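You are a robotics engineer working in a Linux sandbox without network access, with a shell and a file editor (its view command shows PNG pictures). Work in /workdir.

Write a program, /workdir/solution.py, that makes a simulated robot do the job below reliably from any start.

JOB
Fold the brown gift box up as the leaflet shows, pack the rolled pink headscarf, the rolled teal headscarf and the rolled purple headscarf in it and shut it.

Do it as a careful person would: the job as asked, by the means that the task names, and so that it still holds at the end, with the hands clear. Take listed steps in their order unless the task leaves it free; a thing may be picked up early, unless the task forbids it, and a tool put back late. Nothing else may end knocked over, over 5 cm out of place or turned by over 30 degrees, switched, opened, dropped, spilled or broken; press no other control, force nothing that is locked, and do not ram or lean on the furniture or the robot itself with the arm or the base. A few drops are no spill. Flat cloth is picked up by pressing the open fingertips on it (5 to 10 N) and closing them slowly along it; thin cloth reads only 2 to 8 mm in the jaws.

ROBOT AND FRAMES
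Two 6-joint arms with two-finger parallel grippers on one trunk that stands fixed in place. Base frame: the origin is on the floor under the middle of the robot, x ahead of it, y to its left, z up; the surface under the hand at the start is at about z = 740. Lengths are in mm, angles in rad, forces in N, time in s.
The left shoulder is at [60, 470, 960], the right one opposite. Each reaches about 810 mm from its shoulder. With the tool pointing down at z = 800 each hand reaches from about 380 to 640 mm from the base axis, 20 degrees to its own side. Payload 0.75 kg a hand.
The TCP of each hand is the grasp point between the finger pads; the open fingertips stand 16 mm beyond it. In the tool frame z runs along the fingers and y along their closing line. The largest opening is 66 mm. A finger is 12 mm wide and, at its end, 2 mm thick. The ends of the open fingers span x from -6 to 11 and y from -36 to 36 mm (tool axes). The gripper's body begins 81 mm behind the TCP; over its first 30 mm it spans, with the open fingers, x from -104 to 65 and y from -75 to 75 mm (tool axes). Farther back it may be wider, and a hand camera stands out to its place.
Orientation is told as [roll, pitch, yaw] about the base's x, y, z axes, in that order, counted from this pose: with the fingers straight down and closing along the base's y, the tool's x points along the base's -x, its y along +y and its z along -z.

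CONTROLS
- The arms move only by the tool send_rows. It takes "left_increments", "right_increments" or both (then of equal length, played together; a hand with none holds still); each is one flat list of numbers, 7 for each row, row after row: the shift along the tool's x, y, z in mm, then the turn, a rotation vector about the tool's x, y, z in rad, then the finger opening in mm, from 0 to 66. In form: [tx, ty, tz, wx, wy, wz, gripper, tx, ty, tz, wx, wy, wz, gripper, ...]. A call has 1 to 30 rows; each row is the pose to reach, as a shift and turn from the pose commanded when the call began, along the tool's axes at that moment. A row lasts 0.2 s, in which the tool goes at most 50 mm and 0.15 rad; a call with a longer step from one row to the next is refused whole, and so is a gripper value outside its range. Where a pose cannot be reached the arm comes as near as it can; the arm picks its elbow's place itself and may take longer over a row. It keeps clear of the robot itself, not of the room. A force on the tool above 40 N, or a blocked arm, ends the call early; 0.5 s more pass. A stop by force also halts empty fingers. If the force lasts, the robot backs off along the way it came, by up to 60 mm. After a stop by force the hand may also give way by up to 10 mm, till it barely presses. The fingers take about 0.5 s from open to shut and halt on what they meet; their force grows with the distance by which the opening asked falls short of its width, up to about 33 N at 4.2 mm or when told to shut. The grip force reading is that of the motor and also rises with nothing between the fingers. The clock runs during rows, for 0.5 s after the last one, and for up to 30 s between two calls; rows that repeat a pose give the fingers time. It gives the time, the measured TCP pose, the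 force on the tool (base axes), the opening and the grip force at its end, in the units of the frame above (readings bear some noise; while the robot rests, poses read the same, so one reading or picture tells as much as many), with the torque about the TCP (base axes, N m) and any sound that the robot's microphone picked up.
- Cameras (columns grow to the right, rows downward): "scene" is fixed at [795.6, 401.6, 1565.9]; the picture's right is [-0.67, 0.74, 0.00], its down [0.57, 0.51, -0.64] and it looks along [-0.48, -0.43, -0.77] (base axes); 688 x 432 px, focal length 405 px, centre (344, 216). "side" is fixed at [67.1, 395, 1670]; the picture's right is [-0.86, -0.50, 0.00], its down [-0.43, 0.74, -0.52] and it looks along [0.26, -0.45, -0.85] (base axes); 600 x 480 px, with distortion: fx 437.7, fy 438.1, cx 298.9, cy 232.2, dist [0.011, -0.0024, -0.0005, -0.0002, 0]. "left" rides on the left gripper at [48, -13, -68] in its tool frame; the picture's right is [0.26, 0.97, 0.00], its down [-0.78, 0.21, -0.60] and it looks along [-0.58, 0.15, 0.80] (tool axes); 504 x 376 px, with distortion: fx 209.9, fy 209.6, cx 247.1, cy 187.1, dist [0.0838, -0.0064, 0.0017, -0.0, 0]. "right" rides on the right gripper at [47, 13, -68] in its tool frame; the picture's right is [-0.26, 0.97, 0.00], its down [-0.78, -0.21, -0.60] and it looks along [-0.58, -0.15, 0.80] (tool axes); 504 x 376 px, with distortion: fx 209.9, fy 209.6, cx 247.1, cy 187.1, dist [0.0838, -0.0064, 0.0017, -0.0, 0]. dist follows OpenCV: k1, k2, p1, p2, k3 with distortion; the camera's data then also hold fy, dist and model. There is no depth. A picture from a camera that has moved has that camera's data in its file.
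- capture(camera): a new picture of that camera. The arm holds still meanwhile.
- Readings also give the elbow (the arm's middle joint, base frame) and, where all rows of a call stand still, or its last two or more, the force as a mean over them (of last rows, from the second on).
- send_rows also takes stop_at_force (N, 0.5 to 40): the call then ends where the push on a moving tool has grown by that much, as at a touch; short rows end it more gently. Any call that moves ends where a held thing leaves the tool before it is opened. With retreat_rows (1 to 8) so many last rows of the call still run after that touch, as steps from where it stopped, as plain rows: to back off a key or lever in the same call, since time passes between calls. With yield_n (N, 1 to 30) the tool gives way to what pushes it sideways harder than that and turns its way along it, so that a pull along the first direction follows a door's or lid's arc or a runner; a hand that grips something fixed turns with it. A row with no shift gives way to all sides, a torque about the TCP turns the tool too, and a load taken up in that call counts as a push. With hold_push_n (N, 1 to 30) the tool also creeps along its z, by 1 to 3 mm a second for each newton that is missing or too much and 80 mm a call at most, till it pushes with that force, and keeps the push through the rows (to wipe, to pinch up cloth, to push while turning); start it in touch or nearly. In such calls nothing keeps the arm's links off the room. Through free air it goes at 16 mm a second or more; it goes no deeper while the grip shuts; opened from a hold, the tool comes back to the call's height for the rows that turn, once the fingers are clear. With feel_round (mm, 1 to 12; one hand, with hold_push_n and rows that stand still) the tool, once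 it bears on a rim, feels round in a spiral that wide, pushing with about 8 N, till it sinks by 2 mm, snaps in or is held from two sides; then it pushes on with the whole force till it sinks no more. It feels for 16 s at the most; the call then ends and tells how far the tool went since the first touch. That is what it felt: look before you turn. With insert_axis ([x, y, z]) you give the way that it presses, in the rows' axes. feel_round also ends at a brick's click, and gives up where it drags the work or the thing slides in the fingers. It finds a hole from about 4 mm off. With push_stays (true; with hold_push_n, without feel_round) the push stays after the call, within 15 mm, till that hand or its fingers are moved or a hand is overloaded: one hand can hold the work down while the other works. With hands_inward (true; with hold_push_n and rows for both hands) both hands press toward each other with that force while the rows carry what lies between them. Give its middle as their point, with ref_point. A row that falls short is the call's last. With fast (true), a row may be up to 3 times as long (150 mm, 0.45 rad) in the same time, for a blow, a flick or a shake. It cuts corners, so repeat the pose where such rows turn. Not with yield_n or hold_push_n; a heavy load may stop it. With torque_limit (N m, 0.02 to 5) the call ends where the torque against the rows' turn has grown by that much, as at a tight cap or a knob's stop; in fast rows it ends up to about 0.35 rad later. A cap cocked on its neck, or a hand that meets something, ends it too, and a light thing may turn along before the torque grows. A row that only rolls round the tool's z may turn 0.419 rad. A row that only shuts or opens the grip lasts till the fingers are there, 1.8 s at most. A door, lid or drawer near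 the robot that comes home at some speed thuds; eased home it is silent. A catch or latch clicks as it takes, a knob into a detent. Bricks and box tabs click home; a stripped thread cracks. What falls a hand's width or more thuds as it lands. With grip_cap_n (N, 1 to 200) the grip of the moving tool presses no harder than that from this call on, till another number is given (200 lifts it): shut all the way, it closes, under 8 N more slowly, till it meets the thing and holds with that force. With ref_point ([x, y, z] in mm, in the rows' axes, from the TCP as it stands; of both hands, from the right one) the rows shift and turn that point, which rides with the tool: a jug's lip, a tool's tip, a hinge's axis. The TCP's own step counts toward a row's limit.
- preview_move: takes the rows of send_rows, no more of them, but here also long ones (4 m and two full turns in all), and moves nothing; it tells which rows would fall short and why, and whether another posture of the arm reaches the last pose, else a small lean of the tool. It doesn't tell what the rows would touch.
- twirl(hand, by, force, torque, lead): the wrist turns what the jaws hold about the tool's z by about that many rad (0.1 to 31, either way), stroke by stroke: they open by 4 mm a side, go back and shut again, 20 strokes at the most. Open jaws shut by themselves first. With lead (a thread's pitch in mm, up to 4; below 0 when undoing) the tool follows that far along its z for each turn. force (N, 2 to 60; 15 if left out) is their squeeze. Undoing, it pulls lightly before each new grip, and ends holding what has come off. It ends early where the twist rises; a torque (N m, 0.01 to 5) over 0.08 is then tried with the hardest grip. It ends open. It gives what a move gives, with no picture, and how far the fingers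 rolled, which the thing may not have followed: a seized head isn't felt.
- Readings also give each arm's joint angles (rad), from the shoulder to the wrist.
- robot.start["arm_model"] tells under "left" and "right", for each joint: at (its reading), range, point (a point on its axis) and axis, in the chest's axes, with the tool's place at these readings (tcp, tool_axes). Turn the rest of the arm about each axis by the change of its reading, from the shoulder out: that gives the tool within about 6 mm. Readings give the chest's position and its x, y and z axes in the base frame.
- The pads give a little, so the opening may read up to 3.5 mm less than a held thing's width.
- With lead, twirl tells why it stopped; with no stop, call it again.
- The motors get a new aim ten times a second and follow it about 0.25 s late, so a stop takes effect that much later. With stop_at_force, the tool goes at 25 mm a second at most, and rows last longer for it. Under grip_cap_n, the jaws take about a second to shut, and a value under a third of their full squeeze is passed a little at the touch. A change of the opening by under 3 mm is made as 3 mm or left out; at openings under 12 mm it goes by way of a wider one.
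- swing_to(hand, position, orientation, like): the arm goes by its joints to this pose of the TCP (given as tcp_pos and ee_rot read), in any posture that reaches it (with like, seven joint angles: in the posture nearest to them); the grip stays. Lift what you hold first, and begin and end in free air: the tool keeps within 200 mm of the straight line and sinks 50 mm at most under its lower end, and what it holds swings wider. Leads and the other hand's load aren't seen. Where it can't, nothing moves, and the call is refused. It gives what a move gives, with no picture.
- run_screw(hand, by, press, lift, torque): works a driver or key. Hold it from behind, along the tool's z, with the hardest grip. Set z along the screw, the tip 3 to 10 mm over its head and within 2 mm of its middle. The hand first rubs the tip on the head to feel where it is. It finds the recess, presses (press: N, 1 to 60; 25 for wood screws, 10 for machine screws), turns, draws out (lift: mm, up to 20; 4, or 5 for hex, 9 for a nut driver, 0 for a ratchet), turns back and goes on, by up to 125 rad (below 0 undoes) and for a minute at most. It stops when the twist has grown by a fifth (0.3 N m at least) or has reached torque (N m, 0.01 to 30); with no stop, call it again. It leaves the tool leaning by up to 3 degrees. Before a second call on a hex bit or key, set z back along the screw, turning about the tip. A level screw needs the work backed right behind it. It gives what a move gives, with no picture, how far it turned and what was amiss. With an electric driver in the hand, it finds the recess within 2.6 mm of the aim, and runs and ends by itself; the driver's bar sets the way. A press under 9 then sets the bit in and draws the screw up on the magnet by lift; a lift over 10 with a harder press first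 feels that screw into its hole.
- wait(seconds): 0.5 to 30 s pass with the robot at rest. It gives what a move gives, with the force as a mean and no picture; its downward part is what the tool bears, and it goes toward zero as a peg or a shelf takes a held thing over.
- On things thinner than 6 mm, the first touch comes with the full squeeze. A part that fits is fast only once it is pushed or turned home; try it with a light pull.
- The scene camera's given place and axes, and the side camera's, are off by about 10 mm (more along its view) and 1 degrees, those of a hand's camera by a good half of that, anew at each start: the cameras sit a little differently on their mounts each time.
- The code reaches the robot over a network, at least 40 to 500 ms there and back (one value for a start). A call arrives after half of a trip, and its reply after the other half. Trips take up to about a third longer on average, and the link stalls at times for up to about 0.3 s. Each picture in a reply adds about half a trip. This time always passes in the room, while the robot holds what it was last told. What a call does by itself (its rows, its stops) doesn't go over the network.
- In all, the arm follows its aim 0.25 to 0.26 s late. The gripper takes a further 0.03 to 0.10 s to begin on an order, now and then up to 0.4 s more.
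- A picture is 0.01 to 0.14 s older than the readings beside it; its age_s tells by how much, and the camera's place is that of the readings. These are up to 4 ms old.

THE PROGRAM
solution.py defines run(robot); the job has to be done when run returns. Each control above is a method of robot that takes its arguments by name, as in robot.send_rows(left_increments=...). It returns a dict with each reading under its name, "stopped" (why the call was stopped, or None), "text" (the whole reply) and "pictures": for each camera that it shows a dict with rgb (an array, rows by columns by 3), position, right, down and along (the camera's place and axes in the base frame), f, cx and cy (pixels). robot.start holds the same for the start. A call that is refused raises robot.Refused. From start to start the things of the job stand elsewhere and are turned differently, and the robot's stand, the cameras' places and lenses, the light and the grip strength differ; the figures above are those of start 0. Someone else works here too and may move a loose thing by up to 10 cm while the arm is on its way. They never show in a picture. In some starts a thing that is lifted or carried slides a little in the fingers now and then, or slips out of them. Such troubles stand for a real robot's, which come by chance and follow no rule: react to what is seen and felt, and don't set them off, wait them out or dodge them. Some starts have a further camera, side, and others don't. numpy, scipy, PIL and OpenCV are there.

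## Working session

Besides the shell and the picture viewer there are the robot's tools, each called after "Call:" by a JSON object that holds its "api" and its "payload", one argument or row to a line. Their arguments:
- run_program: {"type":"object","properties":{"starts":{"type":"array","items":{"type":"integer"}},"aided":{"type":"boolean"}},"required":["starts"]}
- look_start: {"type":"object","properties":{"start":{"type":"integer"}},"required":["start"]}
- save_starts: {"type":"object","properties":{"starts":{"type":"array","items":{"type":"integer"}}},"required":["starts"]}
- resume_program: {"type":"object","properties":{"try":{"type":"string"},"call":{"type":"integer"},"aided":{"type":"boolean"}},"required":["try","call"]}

Start 0 reads:
time: 0.0
left_tcp_pos: [283.6, -45.9, 940.2]
left_ee_rot: [0.025, 0.012, -0.005]
left_force: [0.0, 0.2, 0.7]
left_ft_torque: [0.03, 0.01, 0.02]
left_width: 66.0
left_grip_force: 0.0
left_joint angles: [1.161, 0.883, 0.0, 0.569, 0.002, 1.716, 1.155]
left_elbow: [167.1, 223.2, 1104.0]
right_tcp_pos: [345.8, -420.3, 1010.0]
right_ee_rot: [-0.005, 0.017, 0.002]
right_force: [1.0, 1.3, -0.3]
right_ft_torque: [0.0, 0.03, 0.03]
right_width: 66.0
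right_grip_force: 0.1
right_joint angles: [0.175, -0.199, 0.0, 1.958, -0.002, 1.401, 0.173]
right_elbow: [59.1, -470.0, 1266.0]
chest position: [0.0, -0.0, 959.9]
chest axes: [[1.0, -0.0002, 0.0], [0.0002, 1.0, 0.0], [0.0, 0.0, 1.0]]
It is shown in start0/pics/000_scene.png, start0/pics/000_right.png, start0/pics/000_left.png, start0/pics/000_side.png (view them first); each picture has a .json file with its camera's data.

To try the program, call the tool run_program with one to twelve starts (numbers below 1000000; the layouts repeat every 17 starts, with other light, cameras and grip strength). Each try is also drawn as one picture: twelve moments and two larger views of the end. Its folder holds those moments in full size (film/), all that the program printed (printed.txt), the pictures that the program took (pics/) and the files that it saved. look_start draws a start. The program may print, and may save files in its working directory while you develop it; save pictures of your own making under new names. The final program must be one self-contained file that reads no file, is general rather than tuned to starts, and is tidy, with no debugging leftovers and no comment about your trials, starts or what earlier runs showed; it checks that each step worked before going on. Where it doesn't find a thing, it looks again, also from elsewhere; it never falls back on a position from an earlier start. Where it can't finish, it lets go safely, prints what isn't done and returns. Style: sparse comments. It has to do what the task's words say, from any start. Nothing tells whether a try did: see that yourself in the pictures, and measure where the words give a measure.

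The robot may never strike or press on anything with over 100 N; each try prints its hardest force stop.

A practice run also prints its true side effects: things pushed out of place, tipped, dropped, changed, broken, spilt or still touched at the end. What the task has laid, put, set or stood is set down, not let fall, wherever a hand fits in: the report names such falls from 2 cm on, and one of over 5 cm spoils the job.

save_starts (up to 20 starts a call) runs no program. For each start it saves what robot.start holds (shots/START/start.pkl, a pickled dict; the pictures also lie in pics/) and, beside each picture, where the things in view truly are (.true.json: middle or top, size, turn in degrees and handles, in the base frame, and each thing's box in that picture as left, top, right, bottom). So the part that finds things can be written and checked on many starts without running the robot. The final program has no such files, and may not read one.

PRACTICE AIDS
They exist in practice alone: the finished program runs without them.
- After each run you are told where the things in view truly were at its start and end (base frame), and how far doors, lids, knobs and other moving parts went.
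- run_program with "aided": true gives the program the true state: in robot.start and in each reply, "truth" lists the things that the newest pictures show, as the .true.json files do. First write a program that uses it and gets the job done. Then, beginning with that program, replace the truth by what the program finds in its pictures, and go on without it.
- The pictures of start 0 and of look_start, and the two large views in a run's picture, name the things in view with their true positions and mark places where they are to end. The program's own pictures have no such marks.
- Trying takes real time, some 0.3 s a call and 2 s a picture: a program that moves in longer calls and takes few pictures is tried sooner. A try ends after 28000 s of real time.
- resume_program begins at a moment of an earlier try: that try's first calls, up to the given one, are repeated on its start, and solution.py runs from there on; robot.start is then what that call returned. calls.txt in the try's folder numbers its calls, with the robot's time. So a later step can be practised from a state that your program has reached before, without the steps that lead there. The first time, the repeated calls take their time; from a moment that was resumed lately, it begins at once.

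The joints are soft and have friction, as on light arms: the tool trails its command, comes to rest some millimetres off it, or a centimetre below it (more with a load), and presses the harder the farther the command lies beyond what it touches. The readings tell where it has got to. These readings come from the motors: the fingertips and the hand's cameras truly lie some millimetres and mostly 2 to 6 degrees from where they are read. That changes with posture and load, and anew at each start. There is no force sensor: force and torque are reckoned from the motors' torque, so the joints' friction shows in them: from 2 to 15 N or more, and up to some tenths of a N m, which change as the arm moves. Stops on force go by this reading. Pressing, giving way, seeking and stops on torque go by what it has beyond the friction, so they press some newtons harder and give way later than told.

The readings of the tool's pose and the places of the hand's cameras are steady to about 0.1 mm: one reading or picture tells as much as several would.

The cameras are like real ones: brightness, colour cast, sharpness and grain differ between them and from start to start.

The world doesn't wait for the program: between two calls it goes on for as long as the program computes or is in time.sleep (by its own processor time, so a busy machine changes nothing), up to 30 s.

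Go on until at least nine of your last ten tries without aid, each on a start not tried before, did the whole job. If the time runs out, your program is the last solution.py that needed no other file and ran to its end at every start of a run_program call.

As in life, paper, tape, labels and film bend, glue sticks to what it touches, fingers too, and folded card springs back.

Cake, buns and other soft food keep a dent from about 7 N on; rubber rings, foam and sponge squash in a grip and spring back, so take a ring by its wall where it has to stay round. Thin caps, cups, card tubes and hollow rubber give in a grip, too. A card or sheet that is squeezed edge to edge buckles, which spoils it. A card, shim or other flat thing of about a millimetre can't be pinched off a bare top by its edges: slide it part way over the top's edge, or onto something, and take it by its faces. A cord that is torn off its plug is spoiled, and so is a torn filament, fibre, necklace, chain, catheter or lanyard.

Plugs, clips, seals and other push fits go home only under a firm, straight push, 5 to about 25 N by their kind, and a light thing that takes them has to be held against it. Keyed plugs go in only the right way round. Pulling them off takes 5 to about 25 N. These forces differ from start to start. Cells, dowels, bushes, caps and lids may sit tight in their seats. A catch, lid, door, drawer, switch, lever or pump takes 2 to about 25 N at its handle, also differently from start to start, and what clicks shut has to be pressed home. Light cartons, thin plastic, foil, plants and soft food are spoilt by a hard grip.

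```bash
cd /workdir; ls -laR . | head -50; for f in start0/pics/*.json; do echo $f; cat $f; echo; done; nproc; free -g; python3 -c "import cv2, scipy, numpy; print(cv2.__version__, scipy.__version__, numpy.__version__)"
```

```text
.:
total 16
drwxr-xr-x  4 agent agent 4096 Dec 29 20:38 .
drwxr-xr-x 22 root  root  4096 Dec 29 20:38 ..
drwxr-xr-x  2 agent agent 4096 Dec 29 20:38 pics
drwxr-xr-x  3 agent agent 4096 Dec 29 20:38 start0

./pics:
total 8
drwxr-xr-x 2 agent agent 4096 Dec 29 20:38 .
drwxr-xr-x 4 agent agent 4096 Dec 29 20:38 ..

./start0:
total 12
drwxr-xr-x 3 agent agent 4096 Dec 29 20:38 .
drwxr-xr-x 4 agent agent 4096 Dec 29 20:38 ..
drwxr-xr-x 2 agent agent 4096 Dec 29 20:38 pics

./start0/pics:
total 1364
drwxr-xr-x 2 agent agent   4096 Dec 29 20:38 .
drwxr-xr-x 3 agent agent   4096 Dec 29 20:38 ..
-rw-r--r-- 1 agent agent    271 Jan  1  1970 000_left.json
-rw-r--r-- 1 agent agent 273660 Jan  1  1970 000_left.png
-rw-r--r-- 1 agent agent    274 Jan  1  1970 000_right.json
-rw-r--r-- 1 agent agent 218769 Jan  1  1970 000_right.png
-rw-r--r-- 1 agent agent    194 Jan  1  1970 000_scene.json
-rw-r--r-- 1 agent agent 518291 Jan  1  1970 000_scene.png
-rw-r--r-- 1 agent agent    273 Jan  1  1970 000_side.json
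-rw-r--r-- 1 agent agent 355768 Jan  1  1970 000_side.png
start0/pics/000_left.json
{"position": [237.5, -59.0, 1009.1], "right": [-0.2502, 0.9678, 0.0254], "down": [0.7832, 0.1869, 0.593], "along": [0.5692, 0.1682, -0.8048], "f": 209.9, "cx": 247.1, "cy": 187.1, "fy": 209.6, "dist": [0.0838, -0.0064, 0.0017, -0.0, 0], "model": "radial", "age_s": 0.091}
start0/pics/000_right.json
{"position": [299.3, -407.9, 1079.2], "right": [0.2556, 0.9668, -0.0094], "down": [0.7857, -0.202, 0.5848], "along": [0.5635, -0.1569, -0.8111], "f": 209.9, "cx": 247.1, "cy": 187.1, "fy": 209.6, "dist": [0.0838, -0.0064, 0.0017, -0.0, 0], "model": "radial", "age_s": 0.093}
start0/pics/000_scene.json
{"position": [795.6, 401.6, 1565.9], "right": [-0.6703, 0.7421, 0.0], "down": [0.569, 0.5139, -0.642], "along": [-0.4764, -0.4303, -0.7667], "f": 404.8, "cx": 344.0, "cy": 216.0, "age_s": 0.084}
start0/pics/000_side.json
{"position": [67.1, 395.0, 1670.0], "right": [-0.8642, -0.5032, 0.0], "down": [-0.4298, 0.7381, -0.52], "along": [0.2617, -0.4494, -0.8542], "f": 437.7, "cx": 298.9, "cy": 232.2, "fy": 438.1, "dist": [0.011, -0.0024, -0.0005, -0.0002, 0], "model": "radial", "age_s": 0.091}
2
               total        used        free      shared  buff/cache   available
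Mem:               3           0           3           0           0           3
Swap:              0           0           0
4.12.0 1.16.1 2.3.5
```

View /workdir/start0/pics/000_scene.png

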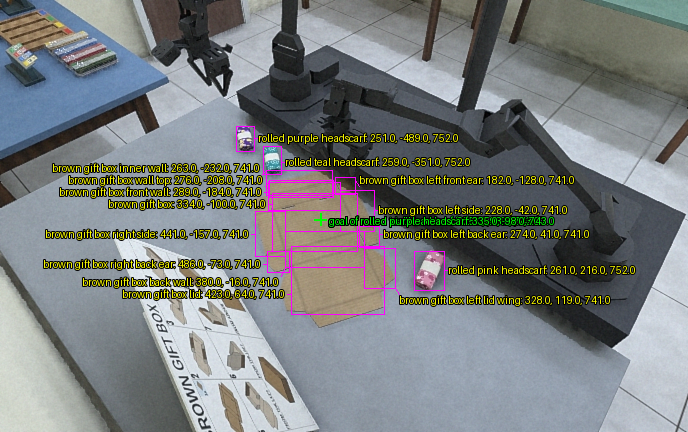

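View /workdir/start0/pics/000_side.png

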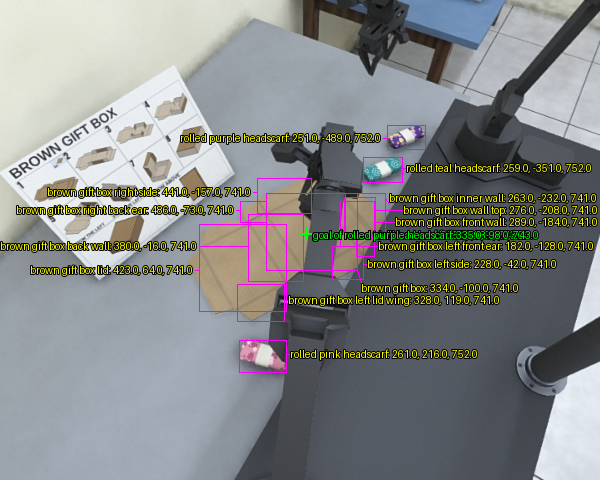

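View /workdir/start0/pics/000_left.png

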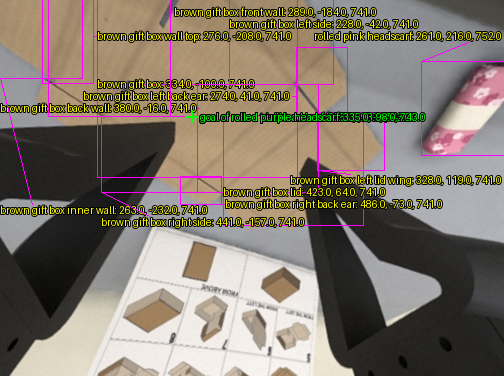

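View /workdir/start0/pics/000_right.png

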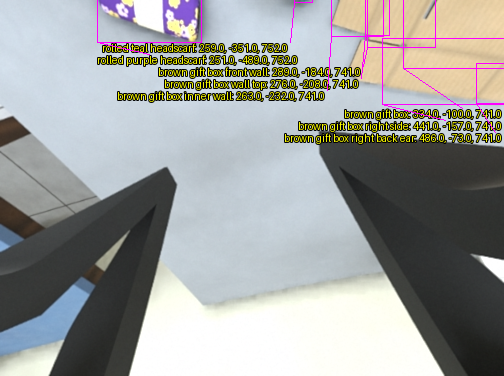

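Call:
{"api": "save_starts", "payload": {
  "starts": [0,1,2,3,4,5,6,7,8,9,10,11,12,13,14,15,16]
}}

```text
shots/0: start.pkl, pics/000_scene.true.json, pics/000_right.true.json, pics/000_left.true.json, pics/000_side.true.json
shots/1: start.pkl, pics/000_scene.true.json, pics/000_right.true.json, pics/000_left.true.json, pics/000_side.true.json
shots/2: start.pkl, pics/000_scene.true.json, pics/000_right.true.json, pics/000_left.true.json, pics/000_side.true.json
shots/3: start.pkl, pics/000_scene.true.json, pics/000_right.true.json, pics/000_left.true.json, pics/000_side.true.json
shots/4: start.pkl, pics/000_scene.true.json, pics/000_right.true.json, pics/000_left.true.json, pics/000_side.true.json
shots/5: start.pkl, pics/000_scene.true.json, pics/000_right.true.json, pics/000_left.true.json, pics/000_side.true.json
shots/6: start.pkl, pics/000_scene.true.json, pics/000_right.true.json, pics/000_left.true.json, pics/000_side.true.json
shots/7: start.pkl, pics/000_scene.true.json, pics/000_right.true.json, pics/000_left.true.json, pics/000_side.true.json
shots/8: start.pkl, pics/000_scene.true.json, pics/000_right.true.json, pics/000_left.true.json, pics/000_side.true.json
shots/9: start.pkl, pics/000_scene.true.json, pics/000_right.true.json, pics/000_left.true.json, pics/000_side.true.json
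shots/10: start.pkl, pics/000_scene.true.json, pics/000_right.true.json, pics/000_left.true.json, pics/000_side.true.json
shots/11: start.pkl, pics/000_scene.true.json, pics/000_right.true.json, pics/000_left.true.json, pics/000_side.true.json
shots/12: start.pkl, pics/000_scene.true.json, pics/000_right.true.json, pics/000_left.true.json, pics/000_side.true.json
shots/13: start.pkl, pics/000_scene.true.json, pics/000_right.true.json, pics/000_left.true.json, pics/000_side.true.json
shots/14: start.pkl, pics/000_scene.true.json, pics/000_right.true.json, pics/000_left.true.json, pics/000_side.true.json
shots/15: start.pkl, pics/000_scene.true.json, pics/000_right.true.json, pics/000_left.true.json, pics/000_side.true.json
shots/16: start.pkl, pics/000_scene.true.json, pics/000_right.true.json, pics/000_left.true.json, pics/000_side.true.json
```

```bash
cd /workdir; ls shots/0 shots/0/pics; cat shots/0/pics/000_scene.true.json; echo; python3 -c "
import pickle
d=pickle.load(open('shots/0/start.pkl','rb'))
for k,v in d.items():
    if k=='pictures':
        for c,p in v.items(): print(c,{a:(b.shape if a=='rgb' else b) for a,b in p.items()})
    else: print(k,repr(v))
"
```

```text
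shots/0:
pics
start.pkl

shots/0/pics:
000_left.json
000_left.png
000_left.true.json
000_right.json
000_right.png
000_right.true.json
000_scene.json
000_scene.png
000_scene.true.json
000_side.json
000_side.png
000_side.true.json
{"time_s": 0.0, "things": [{"name": "brown gift box", "centre": [334.0, -100.0, 741.0], "size": [193.0, 143.0, 3.0], "yaw": -28.0, "tilt": 0, "foot_top_z": [740.0, 743.0], "box": [272, 193, 357, 251]}, {"name": "rolled pink headscarf", "centre": [261.0, 216.0, 752.0], "size": [42.0, 100.0, 25.0], "yaw": -75.0, "tilt": 0, "foot_top_z": [740.0, 765.0], "box": [414, 251, 444, 290]}, {"name": "brown gift box inside", "top": [335.0, -98.0, 743.0], "size": [166.0, 106.0], "yaw": -28.0}, {"name": "rolled teal headscarf", "centre": [259.0, -351.0, 752.0], "size": [42.0, 100.0, 25.0], "yaw": -34.0, "tilt": 0, "foot_top_z": [740.0, 765.0], "box": [263, 146, 281, 174]}, {"name": "rolled purple headscarf", "centre": [251.0, -489.0, 752.0], "size": [42.0, 100.0, 25.0], "yaw": -32.0, "tilt": 0, "foot_top_z": [740.0, 765.0], "box": [236, 126, 254, 151]}, {"name": "brown gift box left side", "centre": [228.0, -42.0, 741.0], "moves": "turns", "axis": [0.48, 0.88, 0.0], "pivot": [250.0, -54.0, 741.0], "now": 0.0, "shut_open": [90.0, 0.0], "box": [340, 190, 374, 231]}, {"name": "brown gift box left back ear", "centre": [274.0, 41.0, 741.0], "handles": [[292.0, 55.0, 741.0]], "moves": "turns", "axis": [0.88, -0.48, 0.0], "pivot": [260.0, 18.0, 741.0], "now": 0.0, "shut_open": [90.0, 0.0], "box": [359, 226, 379, 247]}, {"name": "brown gift box back wall", "centre": [380.0, -16.0, 741.0], "moves": "turns", "axis": [0.88, -0.48, 0.0], "pivot": [369.0, -37.0, 741.0], "now": -0.0, "shut_open": [90.0, 0.0], "box": [285, 231, 364, 267]}, {"name": "brown gift box left front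 ear", "centre": [182.0, -128.0, 741.0], "handles": [[180.0, -152.0, 741.0]], "moves": "turns", "axis": [-0.88, 0.48, 0.0], "pivot": [195.0, -102.0, 741.0], "now": -0.0, "shut_open": [90.0, 0.0], "box": [335, 177, 355, 194]}, {"name": "brown gift box front wall", "centre": [289.0, -184.0, 741.0], "moves": "turns", "axis": [-0.88, 0.48, 0.0], "pivot": [300.0, -163.0, 741.0], "now": -0.0, "shut_open": [90.0, 0.0], "box": [268, 182, 340, 210]}, {"name": "brown gift box wall top", "centre": [276.0, -208.0, 741.0], "moves": "turns", "axis": [-0.88, 0.48, 0.0], "pivot": [277.0, -205.0, 741.0], "now": -0.0, "shut_open": [90.0, 0.0], "box": [269, 180, 333, 197]}, {"name": "brown gift box inner wall", "centre": [263.0, -232.0, 741.0], "handles": [[255.0, -245.0, 741.0]], "moves": "turns", "axis": [-0.88, 0.48, 0.0], "pivot": [274.0, -211.0, 741.0], "now": -0.0, "shut_open": [90.0, 0.0], "box": [266, 170, 332, 195]}, {"name": "brown gift box left lid wing", "centre": [328.0, 119.0, 741.0], "handles": [[321.0, 136.0, 741.0]], "moves": "turns", "axis": [0.48, 0.88, 0.0], "pivot": [343.0, 108.0, 741.0], "now": 0.0, "shut_open": [90.0, 0.0], "box": [364, 248, 395, 288]}, {"name": "brown gift box lid", "centre": [423.0, 64.0, 741.0], "moves": "turns", "axis": [0.88, -0.48, 0.0], "pivot": [392.0, 5.0, 741.0], "now": -0.0, "shut_open": [90.0, 0.0], "box": [291, 246, 384, 314]}, {"name": "brown gift box right side", "centre": [441.0, -157.0, 741.0], "moves": "turns", "axis": [-0.48, -0.88, 0.0], "pivot": [419.0, -146.0, 741.0], "now": 0.0, "shut_open": [90.0, 0.0], "box": [255, 211, 285, 256]}, {"name": "brown gift box right back ear", "centre": [486.0, -73.0, 741.0], "handles": [[492.0, -53.0, 741.0]], "moves": "turns", "axis": [0.88, -0.48, 0.0], "pivot": [474.0, -98.0, 741.0], "now": 0.0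, "shut_open": [90.0, 0.0], "box": [267, 251, 289, 272]}]}
stopped None
text 'time: 0.0\nleft_tcp_pos: [283.6, -45.9, 940.2]\nleft_ee_rot: [0.025, 0.012, -0.005]\nleft_force: [0.0, 0.2, 0.7]\nleft_ft_torque: [0.03, 0.01, 0.02]\nleft_width: 66.0\nleft_grip_force: 0.0\nleft_joint angles: [1.161, 0.883, 0.0, 0.569, 0.002, 1.716, 1.155]\nleft_elbow: [167.1, 223.2, 1104.0]\nright_tcp_pos: [345.8, -420.3, 1010.0]\nright_ee_rot: [-0.005, 0.017, 0.002]\nright_force: [1.0, 1.3, -0.3]\nright_ft_torque: [0.0, 0.03, 0.03]\nright_width: 66.0\nright_grip_force: 0.1\nright_joint angles: [0.175, -0.199, 0.0, 1.958, -0.002, 1.401, 0.173]\nright_elbow: [59.1, -470.0, 1266.0]\nchest position: [0.0, -0.0, 959.9]\nchest axes: [[1.0, -0.0002, 0.0], [0.0002, 1.0, 0.0], [0.0, 0.0, 1.0]]'
time 0.0
left_tcp_pos [283.6, -45.9, 940.2]
left_ee_rot [0.025, 0.012, -0.005]
left_force [0.0, 0.2, 0.7]
left_ft_torque [0.03, 0.01, 0.02]
left_width 66.0
left_grip_force 0.0
left_joint angles [1.161, 0.883, 0.0, 0.569, 0.002, 1.716, 1.155]
left_elbow [167.1, 223.2, 1104.0]
right_tcp_pos [345.8, -420.3, 1010.0]
right_ee_rot [-0.005, 0.017, 0.002]
right_force [1.0, 1.3, -0.3]
right_ft_torque [0.0, 0.03, 0.03]
right_width 66.0
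right_grip_force 0.1
right_joint angles [0.175, -0.199, 0.0, 1.958, -0.002, 1.401, 0.173]
right_elbow [59.1, -470.0, 1266.0]
chest position [0.0, -0.0, 959.9]
chest axes [[1.0, -0.0002, 0.0], [0.0002, 1.0, 0.0], [0.0, 0.0, 1.0]]
scene {'position': array([ 795.6,  401.6, 1565.9]), 'right': array([-0.6703,  0.7421,  0.    ]), 'down': array([ 0.569 ,  0.5139, -0.642 ]), 'along': array([-0.4764, -0.4303, -0.7667]), 'f': 404.8, 'cx': 344.0, 'cy': 216.0, 'age_s': 0.084, 'rgb': (432, 688, 3)}
right {'position': array([ 299.3, -407.9, 1079.2]), 'right': array([ 0.2556,  0.9668, -0.0094]), 'down': array([ 0.7857, -0.202 ,  0.5848]), 'along': array([ 0.5635, -0.1569, -0.8111]), 'f': 209.9, 'cx': 247.1, 'cy': 187.1, 'fy': 209.6, 'dist': array([ 0.0838, -0.0064,  0.0017, -0.    ,  0.    ]), 'model': 'radial', 'age_s': 0.093, 'rgb': (376, 504, 3)}
left {'position': array([ 237.5,  -59. , 1009.1]), 'right': array([-0.2502,  0.9678,  0.0254]), 'down': array([0.7832, 0.1869, 0.593 ]), 'along': array([ 0.5692,  0.1682, -0.8048]), 'f': 209.9, 'cx': 247.1, 'cy': 187.1, 'fy': 209.6, 'dist': array([ 0.0838, -0.0064,  0.0017, -0.    ,  0.    ]), 'model': 'radial', 'age_s': 0.091, 'rgb': (376, 504, 3)}
side {'position': array([  67.1,  395. , 1670. ]), 'right': array([-0.8642, -0.5032,  0.    ]), 'down': array([-0.4298,  0.7381, -0.52  ]), 'along': array([ 0.2617, -0.4494, -0.8542]), 'f': 437.7, 'cx': 298.9, 'cy': 232.2, 'fy': 438.1, 'dist': array([ 0.011 , -0.0024, -0.0005, -0.0002,  0.    ]), 'model': 'radial', 'age_s': 0.091, 'rgb': (480, 600, 3)}
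arm_model {'left': {'at': [1.16099, 0.88314, 0.0, 0.56863, 0.00192, 1.71636, 1.15558], 'range': [[-3.05433, 3.05433], [-1.81514, 1.22173], [0.0, 0.0], [0.03491, 3.10669], [-3.05433, 3.05433], [-1.8326, 2.19911], [-3.05433, 3.05433]], 'point': [[60.0, 470.0, -48.1], [60.0, 470.0, 0.0], [60.0, 470.0, 0.0], [167.4, 222.7, 144.4], [246.6, 40.6, 168.1], [286.1, -50.5, 180.0], [284.9, -48.0, 75.3]], 'axis': [[0.0, 0.0, -1.0], [0.9172, 0.3985, 0.0], [0.0, 0.0, 0.0], [0.9172, 0.3985, 0.0], [-0.3957, 0.9107, -0.1187], [0.9173, 0.3983, -0.0019], [0.0123, -0.0237, 0.9996]], 'slides': [False, False, False, False, False, False, False], 'tcp': [283.8, -45.8, -19.7], 'tool_axes': [[-0.9999, 0.0046, 0.0116], [0.0049, 0.9997, 0.0236], [-0.0115, 0.0237, -0.9997]]}, 'right': {'at': [0.17383, -0.19862, 0.0, 1.95739, -0.00175, 1.4015, 0.17209], 'range': [[-3.05433, 3.05433], [-1.81514, 1.22173], [0.0, 0.0], [0.03491, 3.10669], [-3.05433, 3.05433], [-1.8326, 2.19911], [-3.05433, 3.05433]], 'point': [[60.0, -470.0, -48.0], [60.0, -470.0, 0.0], [60.0, -470.0, 0.0], [59.2, -470.1, 305.9], [252.7, -436.2, 268.5], [349.5, -419.2, 249.8], [347.6, -419.7, 145.1]], 'axis': [[0.0, 0.0, 1.0], [-0.173, 0.9849, 0.0], [0.0, 0.0, 0.0], [-0.173, 0.9849, 0.0], [0.9676, 0.1699, -0.1869], [-0.1733, 0.9849, -0.0018], [-0.0181, -0.005, -0.9998]], 'slides': [False, False, False, False, False, False, False], 'tcp': [345.9, -420.2, 50.1], 'tool_axes': [[-0.9999, -0.0013, 0.0173], [-0.0014, 1.0, -0.005], [-0.0173, -0.005, -0.9998]]}}
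```

```bash
cd /workdir; python3 -c "
from PIL import Image
import glob
ims=[Image.open(f'shots/{i}/pics/000_scene.png') for i in range(17)]
print([i.size for i in ims])
for k in range(2):
    M=Image.new('RGB',(688*3,432*3))
    for j,im in enumerate(ims[k*9:k*9+9]): M.paste(im,((j%3)*688,(j//3)*432))
    M.save(f'/tmp/m{k}.png')
"; ls shots/*/pics/000_side.png | wc -l
```

```text
[(688, 432), (688, 432), (688, 432), (688, 432), (688, 432), (688, 432), (688, 432), (688, 432), (688, 432), (688, 432), (688, 432), (688, 432), (688, 432), (688, 432), (688, 432), (688, 432), (688, 432)]
17
```

View /tmp/m0.png

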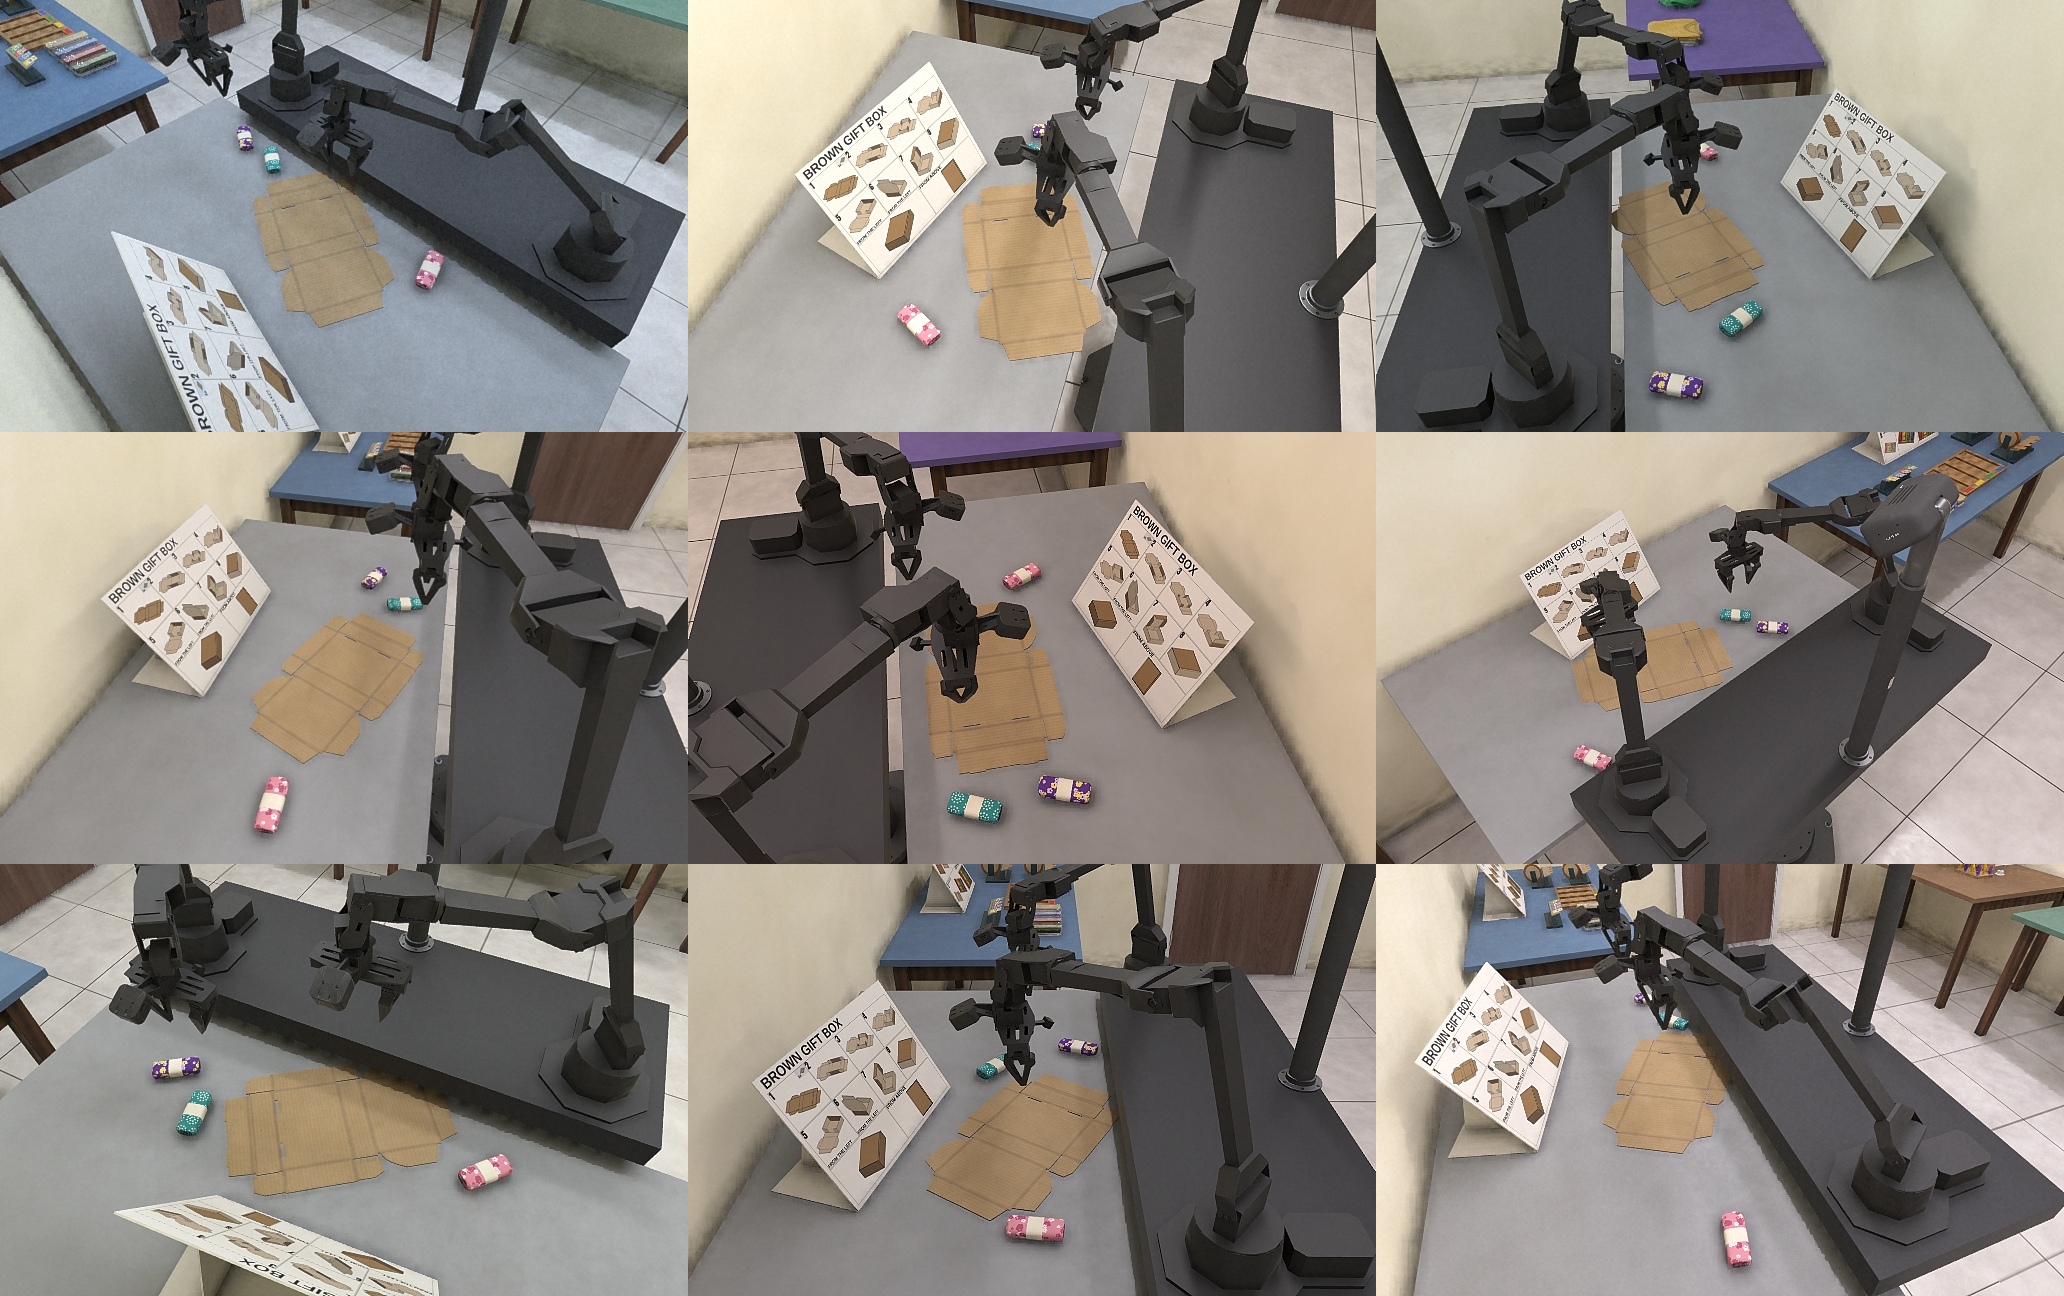

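View /tmp/m1.png

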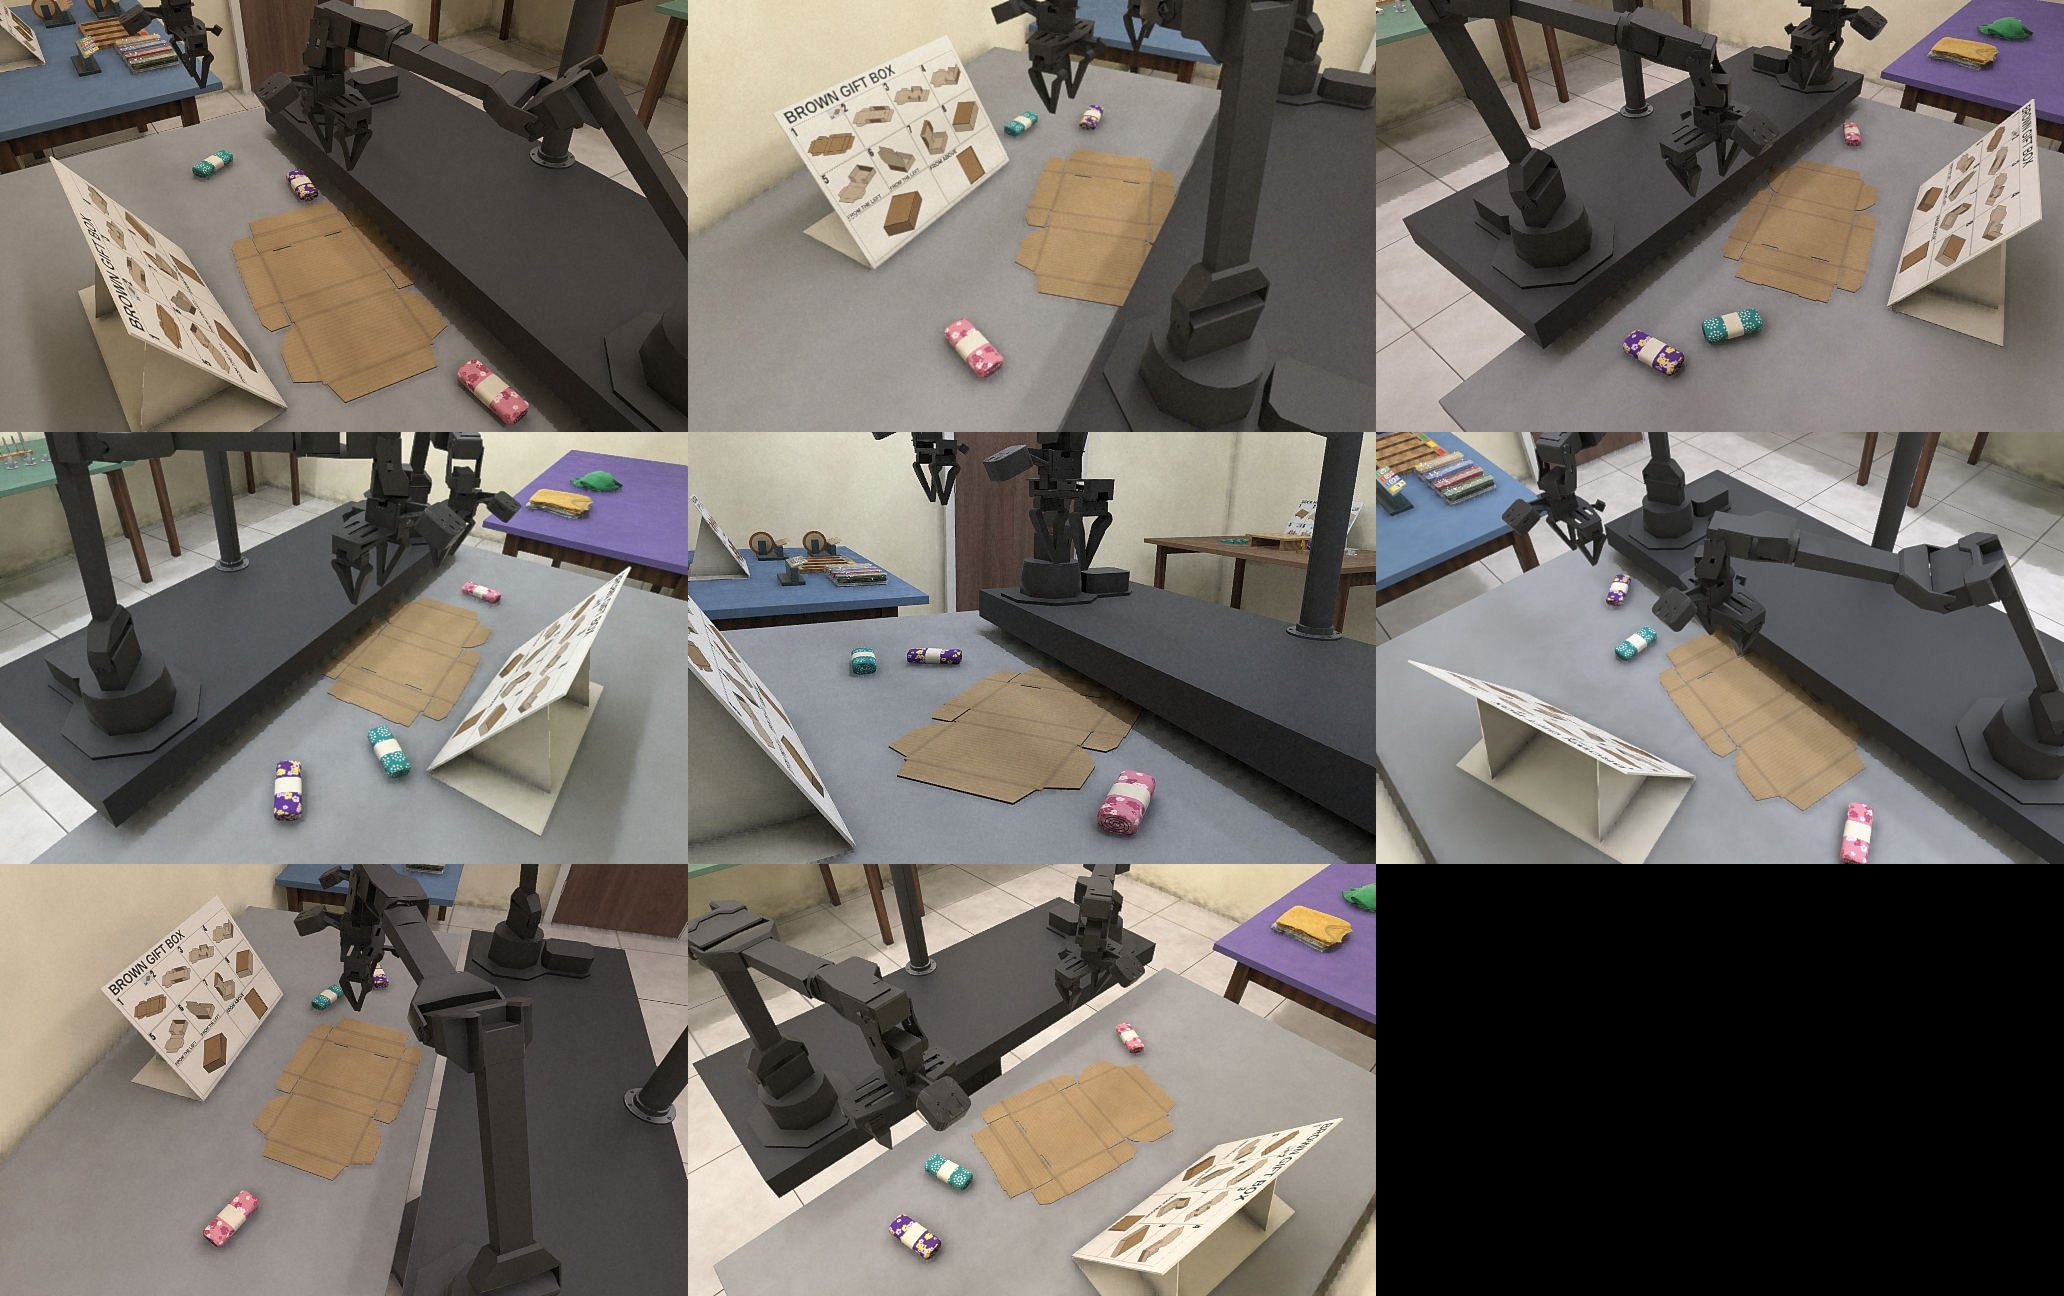

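```bash
cd /workdir; cat > tab.py <<'E'
import json,glob,pickle,numpy as np
allparts={}
for i in range(17):
    T={}
    for f in glob.glob(f'shots/{i}/pics/*.true.json'):
        for t in json.load(open(f))['things']: T[t['name']]=t
    d=pickle.load(open(f'shots/{i}/start.pkl','rb'))
    b=T['brown gift box']
    print(i,b['centre'],b['size'],b['yaw'],T['brown gift box inside']['size'],'|',*[(n.split()[1],T[n]['centre'],T[n]['size'],T[n]['yaw']) for n in T if 'scarf' in n])
    print('     ',d['left_tcp_pos'],d['right_tcp_pos'],d['chest position'],d['arm_model']['left']['point'][1], [n for n in T if 'box' not in n and 'scarf' not in n])
    a=np.radians(b['yaw']);R=np.array([[np.cos(a),np.sin(a),0],[-np.sin(a),np.cos(a),0],[0,0,1]])
    for n,t in T.items():
        if 'pivot' in t:
            allparts.setdefault(n,[]).append(np.r_[R@(np.array(t['centre'])-b['centre']),R@(np.array(t['pivot'])-b['centre']),R@np.array(t['axis']),R@(np.array(t.get('handles',[b['centre']])[0])-b['centre']),t['shut_open']])
np.set_printoptions(precision=1,suppress=True,linewidth=200)
for n,v in allparts.items():
    v=np.array(v);print(n,len(v),v.mean(0),'\n     sd',v.std(0))
E
python3 tab.py
```

```text
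0 [334.0, -100.0, 741.0] [193.0, 143.0, 3.0] -28.0 [166.0, 106.0] | ('pink', [261.0, 216.0, 752.0], [42.0, 100.0, 25.0], -75.0) ('teal', [259.0, -351.0, 752.0], [42.0, 100.0, 25.0], -34.0) ('purple', [251.0, -489.0, 752.0], [42.0, 100.0, 25.0], -32.0)
      [283.6, -45.9, 940.2] [345.8, -420.3, 1010.0] [0.0, -0.0, 959.9] [60.0, 470.0, 0.0] []
1 [429.0, -18.0, 741.0] [193.0, 143.0, 3.0] 26.0 [166.0, 106.0] | ('pink', [577.0, 264.0, 752.0], [42.0, 100.0, 25.0], -117.0) ('teal', [471.0, -277.0, 752.0], [42.0, 100.0, 25.0], -117.0) ('purple', [470.0, -380.0, 752.0], [42.0, 100.0, 25.0], -72.0)
      [344.0, 80.4, 1023.3] [347.0, -231.9, 1010.7] [0.1, 0.0, 960.0] [60.0, 470.0, 0.0] []
2 [367.0, -38.0, 741.0] [193.0, 143.0, 3.0] 21.0 [166.0, 106.0] | ('pink', [448.0, 391.0, 752.0], [42.0, 100.0, 25.0], 31.0) ('teal', [455.0, -275.0, 752.0], [42.0, 100.0, 25.0], -55.0) ('purple', [302.0, -424.0, 752.0], [42.0, 100.0, 25.0], 71.0)
      [344.4, 78.6, 1020.9] [345.2, -235.7, 1068.0] [-0.2, 0.1, 960.0] [60.0, 470.0, 0.0] []
3 [420.0, -2.0, 741.0] [193.0, 143.0, 3.0] -22.0 [166.0, 106.0] | ('pink', [492.0, 395.0, 752.0], [42.0, 100.0, 25.0], -177.0) ('teal', [320.0, -252.0, 752.0], [42.0, 100.0, 25.0], -74.0) ('purple', [427.0, -358.0, 752.0], [42.0, 100.0, 25.0], -20.0)
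      [276.0, 87.4, 1069.2] [305.6, -178.2, 1061.5] [-0.0, -0.2, 960.1] [60.0, 470.0, 0.0] []
4 [401.0, -42.0, 741.0] [193.0, 143.0, 3.0] 0.0 [166.0, 106.0] | ('pink', [529.0, 325.0, 752.0], [42.0, 100.0, 25.0], 117.0) ('teal', [333.0, -296.0, 752.0], [42.0, 100.0, 25.0], -114.0) ('purple', [509.0, -291.0, 752.0], [42.0, 100.0, 25.0], -111.0)
      [279.4, 76.0, 1058.4] [345.6, -235.2, 1067.9] [-0.1, -0.1, 960.2] [60.0, 470.0, 0.0] []
5 [417.0, 102.0, 741.0] [193.0, 143.0, 3.0] -23.0 [166.0, 106.0] | ('pink', [274.0, 485.0, 752.0], [42.0, 100.0, 25.0], -68.0) ('teal', [419.0, -175.0, 752.0], [42.0, 100.0, 25.0], -46.0) ('purple', [298.0, -226.0, 752.0], [42.0, 100.0, 25.0], -46.0)
      [414.0, 294.2, 973.7] [338.9, -96.8, 993.3] [-0.1, -0.2, 959.8] [60.0, 470.0, 0.0] []
6 [347.0, -21.0, 741.0] [193.0, 143.0, 3.0] 36.0 [166.0, 106.0] | ('pink', [308.0, 334.0, 752.0], [42.0, 100.0, 25.0], -133.0) ('teal', [433.0, -248.0, 752.0], [42.0, 100.0, 25.0], -76.0) ('purple', [351.0, -356.0, 752.0], [42.0, 100.0, 25.0], -145.0)
      [285.6, 45.5, 1044.9] [380.6, -246.4, 972.8] [-0.0, -0.0, 960.1] [60.0, 470.0, 0.0] []
7 [351.0, 27.0, 741.0] [193.0, 143.0, 3.0] -31.0 [166.0, 106.0] | ('pink', [354.0, 343.0, 752.0], [42.0, 100.0, 25.0], -96.0) ('teal', [464.0, -186.0, 752.0], [42.0, 100.0, 25.0], 139.0) ('purple', [253.0, -278.0, 752.0], [42.0, 100.0, 25.0], 71.0)
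      [383.1, 164.1, 974.9] [377.7, -176.3, 983.1] [-0.0, -0.0, 959.7] [60.0, 470.0, 0.0] []
8 [288.0, -111.0, 741.0] [193.0, 143.0, 3.0] -29.0 [166.0, 106.0] | ('pink', [334.0, 419.0, 752.0], [42.0, 100.0, 25.0], 166.0) ('teal', [235.0, -334.0, 752.0], [42.0, 100.0, 25.0], 39.0) ('purple', [270.0, -491.0, 752.0], [42.0, 100.0, 25.0], 50.0)
      [352.8, 15.3, 1003.5] [367.5, -344.3, 990.9] [0.0, 0.0, 959.9] [60.0, 470.0, 0.0] []
9 [306.0, -66.0, 741.0] [193.0, 143.0, 3.0] -7.0 [166.0, 106.0] | ('pink', [235.0, 313.0, 752.0], [42.0, 100.0, 25.0], -174.0) ('teal', [362.0, -500.0, 752.0], [42.0, 100.0, 25.0], 115.0) ('purple', [225.0, -301.0, 752.0], [42.0, 100.0, 25.0], -6.0)
      [287.6, -17.1, 994.3] [385.6, -405.3, 1010.2] [0.0, -0.0, 960.0] [60.0, 470.0, 0.0] []
10 [331.0, 49.0, 741.0] [193.0, 143.0, 3.0] 14.0 [166.0, 106.0] | ('pink', [363.0, 502.0, 752.0], [42.0, 100.0, 25.0], 67.0) ('teal', [625.0, -135.0, 752.0], [42.0, 100.0, 25.0], 173.0) ('purple', [479.0, -248.0, 752.0], [42.0, 100.0, 25.0], 9.0)
      [364.4, 204.9, 1029.7] [336.1, -105.1, 1033.0] [0.0, -0.0, 959.8] [60.0, 470.0, 0.0] []
11 [353.0, -73.0, 741.0] [193.0, 143.0, 3.0] 16.0 [166.0, 106.0] | ('pink', [255.0, 379.0, 752.0], [42.0, 100.0, 25.0], -149.0) ('teal', [381.0, -370.0, 752.0], [42.0, 100.0, 25.0], -35.0) ('purple', [311.0, -492.0, 752.0], [42.0, 100.0, 25.0], -83.0)
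      [288.7, 2.5, 1054.5] [302.9, -330.8, 1000.2] [0.1, -0.1, 960.0] [60.0, 470.0, 0.0] []
12 [310.0, 6.0, 741.0] [193.0, 143.0, 3.0] 4.0 [166.0, 106.0] | ('pink', [338.0, 391.0, 752.0], [42.0, 100.0, 25.0], 83.0) ('teal', [415.0, -241.0, 752.0], [42.0, 100.0, 25.0], -125.0) ('purple', [325.0, -401.0, 752.0], [42.0, 100.0, 25.0], 40.0)
      [342.0, 87.2, 979.2] [353.9, -222.4, 1050.5] [0.1, 0.1, 960.0] [60.0, 470.0, 0.0] ['leaflet']
13 [267.0, -99.0, 741.0] [193.0, 143.0, 3.0] -49.0 [166.0, 106.0] | ('pink', [332.0, 211.0, 752.0], [42.0, 100.0, 25.0], -49.0) ('teal', [486.0, -410.0, 752.0], [42.0, 100.0, 25.0], 170.0) ('purple', [355.0, -387.0, 752.0], [42.0, 100.0, 25.0], -119.0)
      [288.1, -13.1, 984.8] [329.8, -433.2, 1052.1] [0.1, -0.1, 960.0] [60.0, 470.0, 0.0] []
14 [248.0, -14.0, 741.0] [193.0, 143.0, 3.0] -10.0 [166.0, 106.0] | ('pink', [344.0, 351.0, 752.0], [42.0, 100.0, 25.0], 117.0) ('teal', [341.0, -264.0, 752.0], [42.0, 100.0, 25.0], 95.0) ('purple', [259.0, -446.0, 752.0], [42.0, 100.0, 25.0], 130.0)
      [350.3, 42.0, 1002.7] [392.7, -307.9, 1015.6] [-0.1, 0.2, 960.1] [60.0, 470.0, 0.0] ['leaflet']
15 [388.0, -32.0, 741.0] [193.0, 143.0, 3.0] -6.0 [166.0, 106.0] | ('pink', [487.0, 393.0, 752.0], [42.0, 100.0, 25.0], -19.0) ('teal', [522.0, -273.0, 752.0], [42.0, 100.0, 25.0], -21.0) ('purple', [415.0, -414.0, 752.0], [42.0, 100.0, 25.0], -150.0)
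      [347.3, 62.0, 1028.3] [406.7, -260.4, 970.7] [-0.0, 0.1, 960.0] [60.0, 470.0, 0.0] []
16 [422.0, -76.0, 741.0] [193.0, 143.0, 3.0] -13.0 [166.0, 106.0] | ('pink', [343.0, 285.0, 752.0], [42.0, 100.0, 25.0], 63.0) ('teal', [344.0, -321.0, 752.0], [42.0, 100.0, 25.0], 107.0) ('purple', [413.0, -450.0, 752.0], [42.0, 100.0, 25.0], -77.0)
      [349.8, 50.3, 1012.6] [432.4, -401.9, 1072.0] [0.2, 0.1, 960.1] [60.0, 470.0, 0.0] []
brown gift box left side 14 [-120.6    0.2    0.   -96.2    0.2    0.     0.     1.     0.     0.     0.     0.    90.     0. ] 
     sd [0.4 0.8 0.  0.4 0.7 0.  0.  0.  0.  0.  0.  0.  0.  0. ]
brown gift box left back ear 16 [-120.1   95.3    0.  -121.    68.3    0.     1.    -0.     0.  -110.5  115.9    0.    90.     0. ] 
     sd [0.6 0.7 0.  0.5 0.8 0.  0.  0.  0.  0.6 0.7 0.  0.  0. ]
brown gift box back wall 17 [ 0.3 95.8  0.   0.2 71.7  0.   1.  -0.   0.   0.   0.   0.  90.   0. ] 
     sd [0.6 0.5 0.  0.5 0.5 0.  0.  0.  0.  0.  0.  0.  0.  0. ]
brown gift box left front ear 13 [-120.5  -97.2    0.  -121.3  -68.     0.    -1.     0.     0.  -110.9 -120.     0.    90.     0. ] 
     sd [0.7 0.8 0.  0.5 0.8 0.  0.  0.  0.  0.8 0.8 0.  0.  0. ]
brown gift box front wall 15 [ -0.  -95.6   0.   -0.  -71.7   0.   -1.    0.    0.    0.    0.    0.   90.    0. ] 
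     sd [0.7 0.4 0.  0.5 0.5 0.  0.  0.  0.  0.  0.  0.  0.  0. ]
brown gift box wall top 14 [  -0.2 -123.1    0.    -0.2 -119.5    0.    -1.     0.     0.     0.     0.     0.    90.     0. ] 
     sd [0.5 0.3 0.  0.5 0.5 0.  0.  0.  0.  0.  0.  0.  0.  0. ]
brown gift box inner wall 13 [  -0.  -150.     0.    -0.1 -126.3    0.    -1.     0.     0.    -0.2 -165.5    0.    90.     0. ] 
     sd [0.8 0.5 0.  0.7 0.4 0.  0.  0.  0.  0.9 0.5 0.  0.  0. ]
brown gift box left lid wing 15 [-109.6  189.5    0.   -91.7  186.6    0.     0.     1.     0.  -123.7  200.7    0.    90.     0. ] 
     sd [1.1 0.7 0.  1.  0.8 0.  0.  0.  0.  1.  0.9 0.  0.  0. ]
brown gift box lid 17 [  0.2 186.2   0.    0.4 119.7   0.    1.   -0.    0.    0.    0.    0.   90.    0. ] 
     sd [1.1 0.5 0.  0.7 0.5 0.  0.  0.  0.  0.  0.  0.  0.  0. ]
brown gift box right side 10 [120.8  -0.1   0.   96.6  -0.    0.   -0.   -1.    0.    0.    0.    0.   90.    0. ] 
     sd [0.2 0.7 0.  0.5 0.6 0.  0.  0.  0.  0.  0.  0.  0.  0. ]
brown gift box right back ear 13 [120.7  95.    0.  121.5  67.9   0.    1.   -0.    0.  116.5 115.6   0.   90.    0. ] 
     sd [0.6 0.8 0.  0.6 0.7 0.  0.  0.  0.  0.6 0.8 0.  0.  0. ]
brown gift box lid flap 9 [ -0.2 272.5   0.   -0.1 252.7   0.    1.    0.    0.   -0.3 284.8   0.   90.    0. ] 
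     sd [1.1 0.3 0.  1.1 0.5 0.  0.  0.  0.  1.2 0.4 0.  0.  0. ]
brown gift box right lid wing 10 [110.2 189.3   0.   92.3 186.3   0.   -0.   -1.    0.  124.2 200.2   0.   90.    0. ] 
     sd [0.9 0.7 0.  0.8 0.6 0.  0.  0.  0.  1.1 0.9 0.  0.  0. ]
brown gift box right front ear 9 [ 120.6  -97.4    0.   121.3  -68.3    0.    -1.     0.     0.   116.1 -120.3    0.    90.     0. ] 
     sd [0.4 0.6 0.  0.3 0.6 0.  0.  0.  0.  0.4 0.4 0.  0.  0. ]
```

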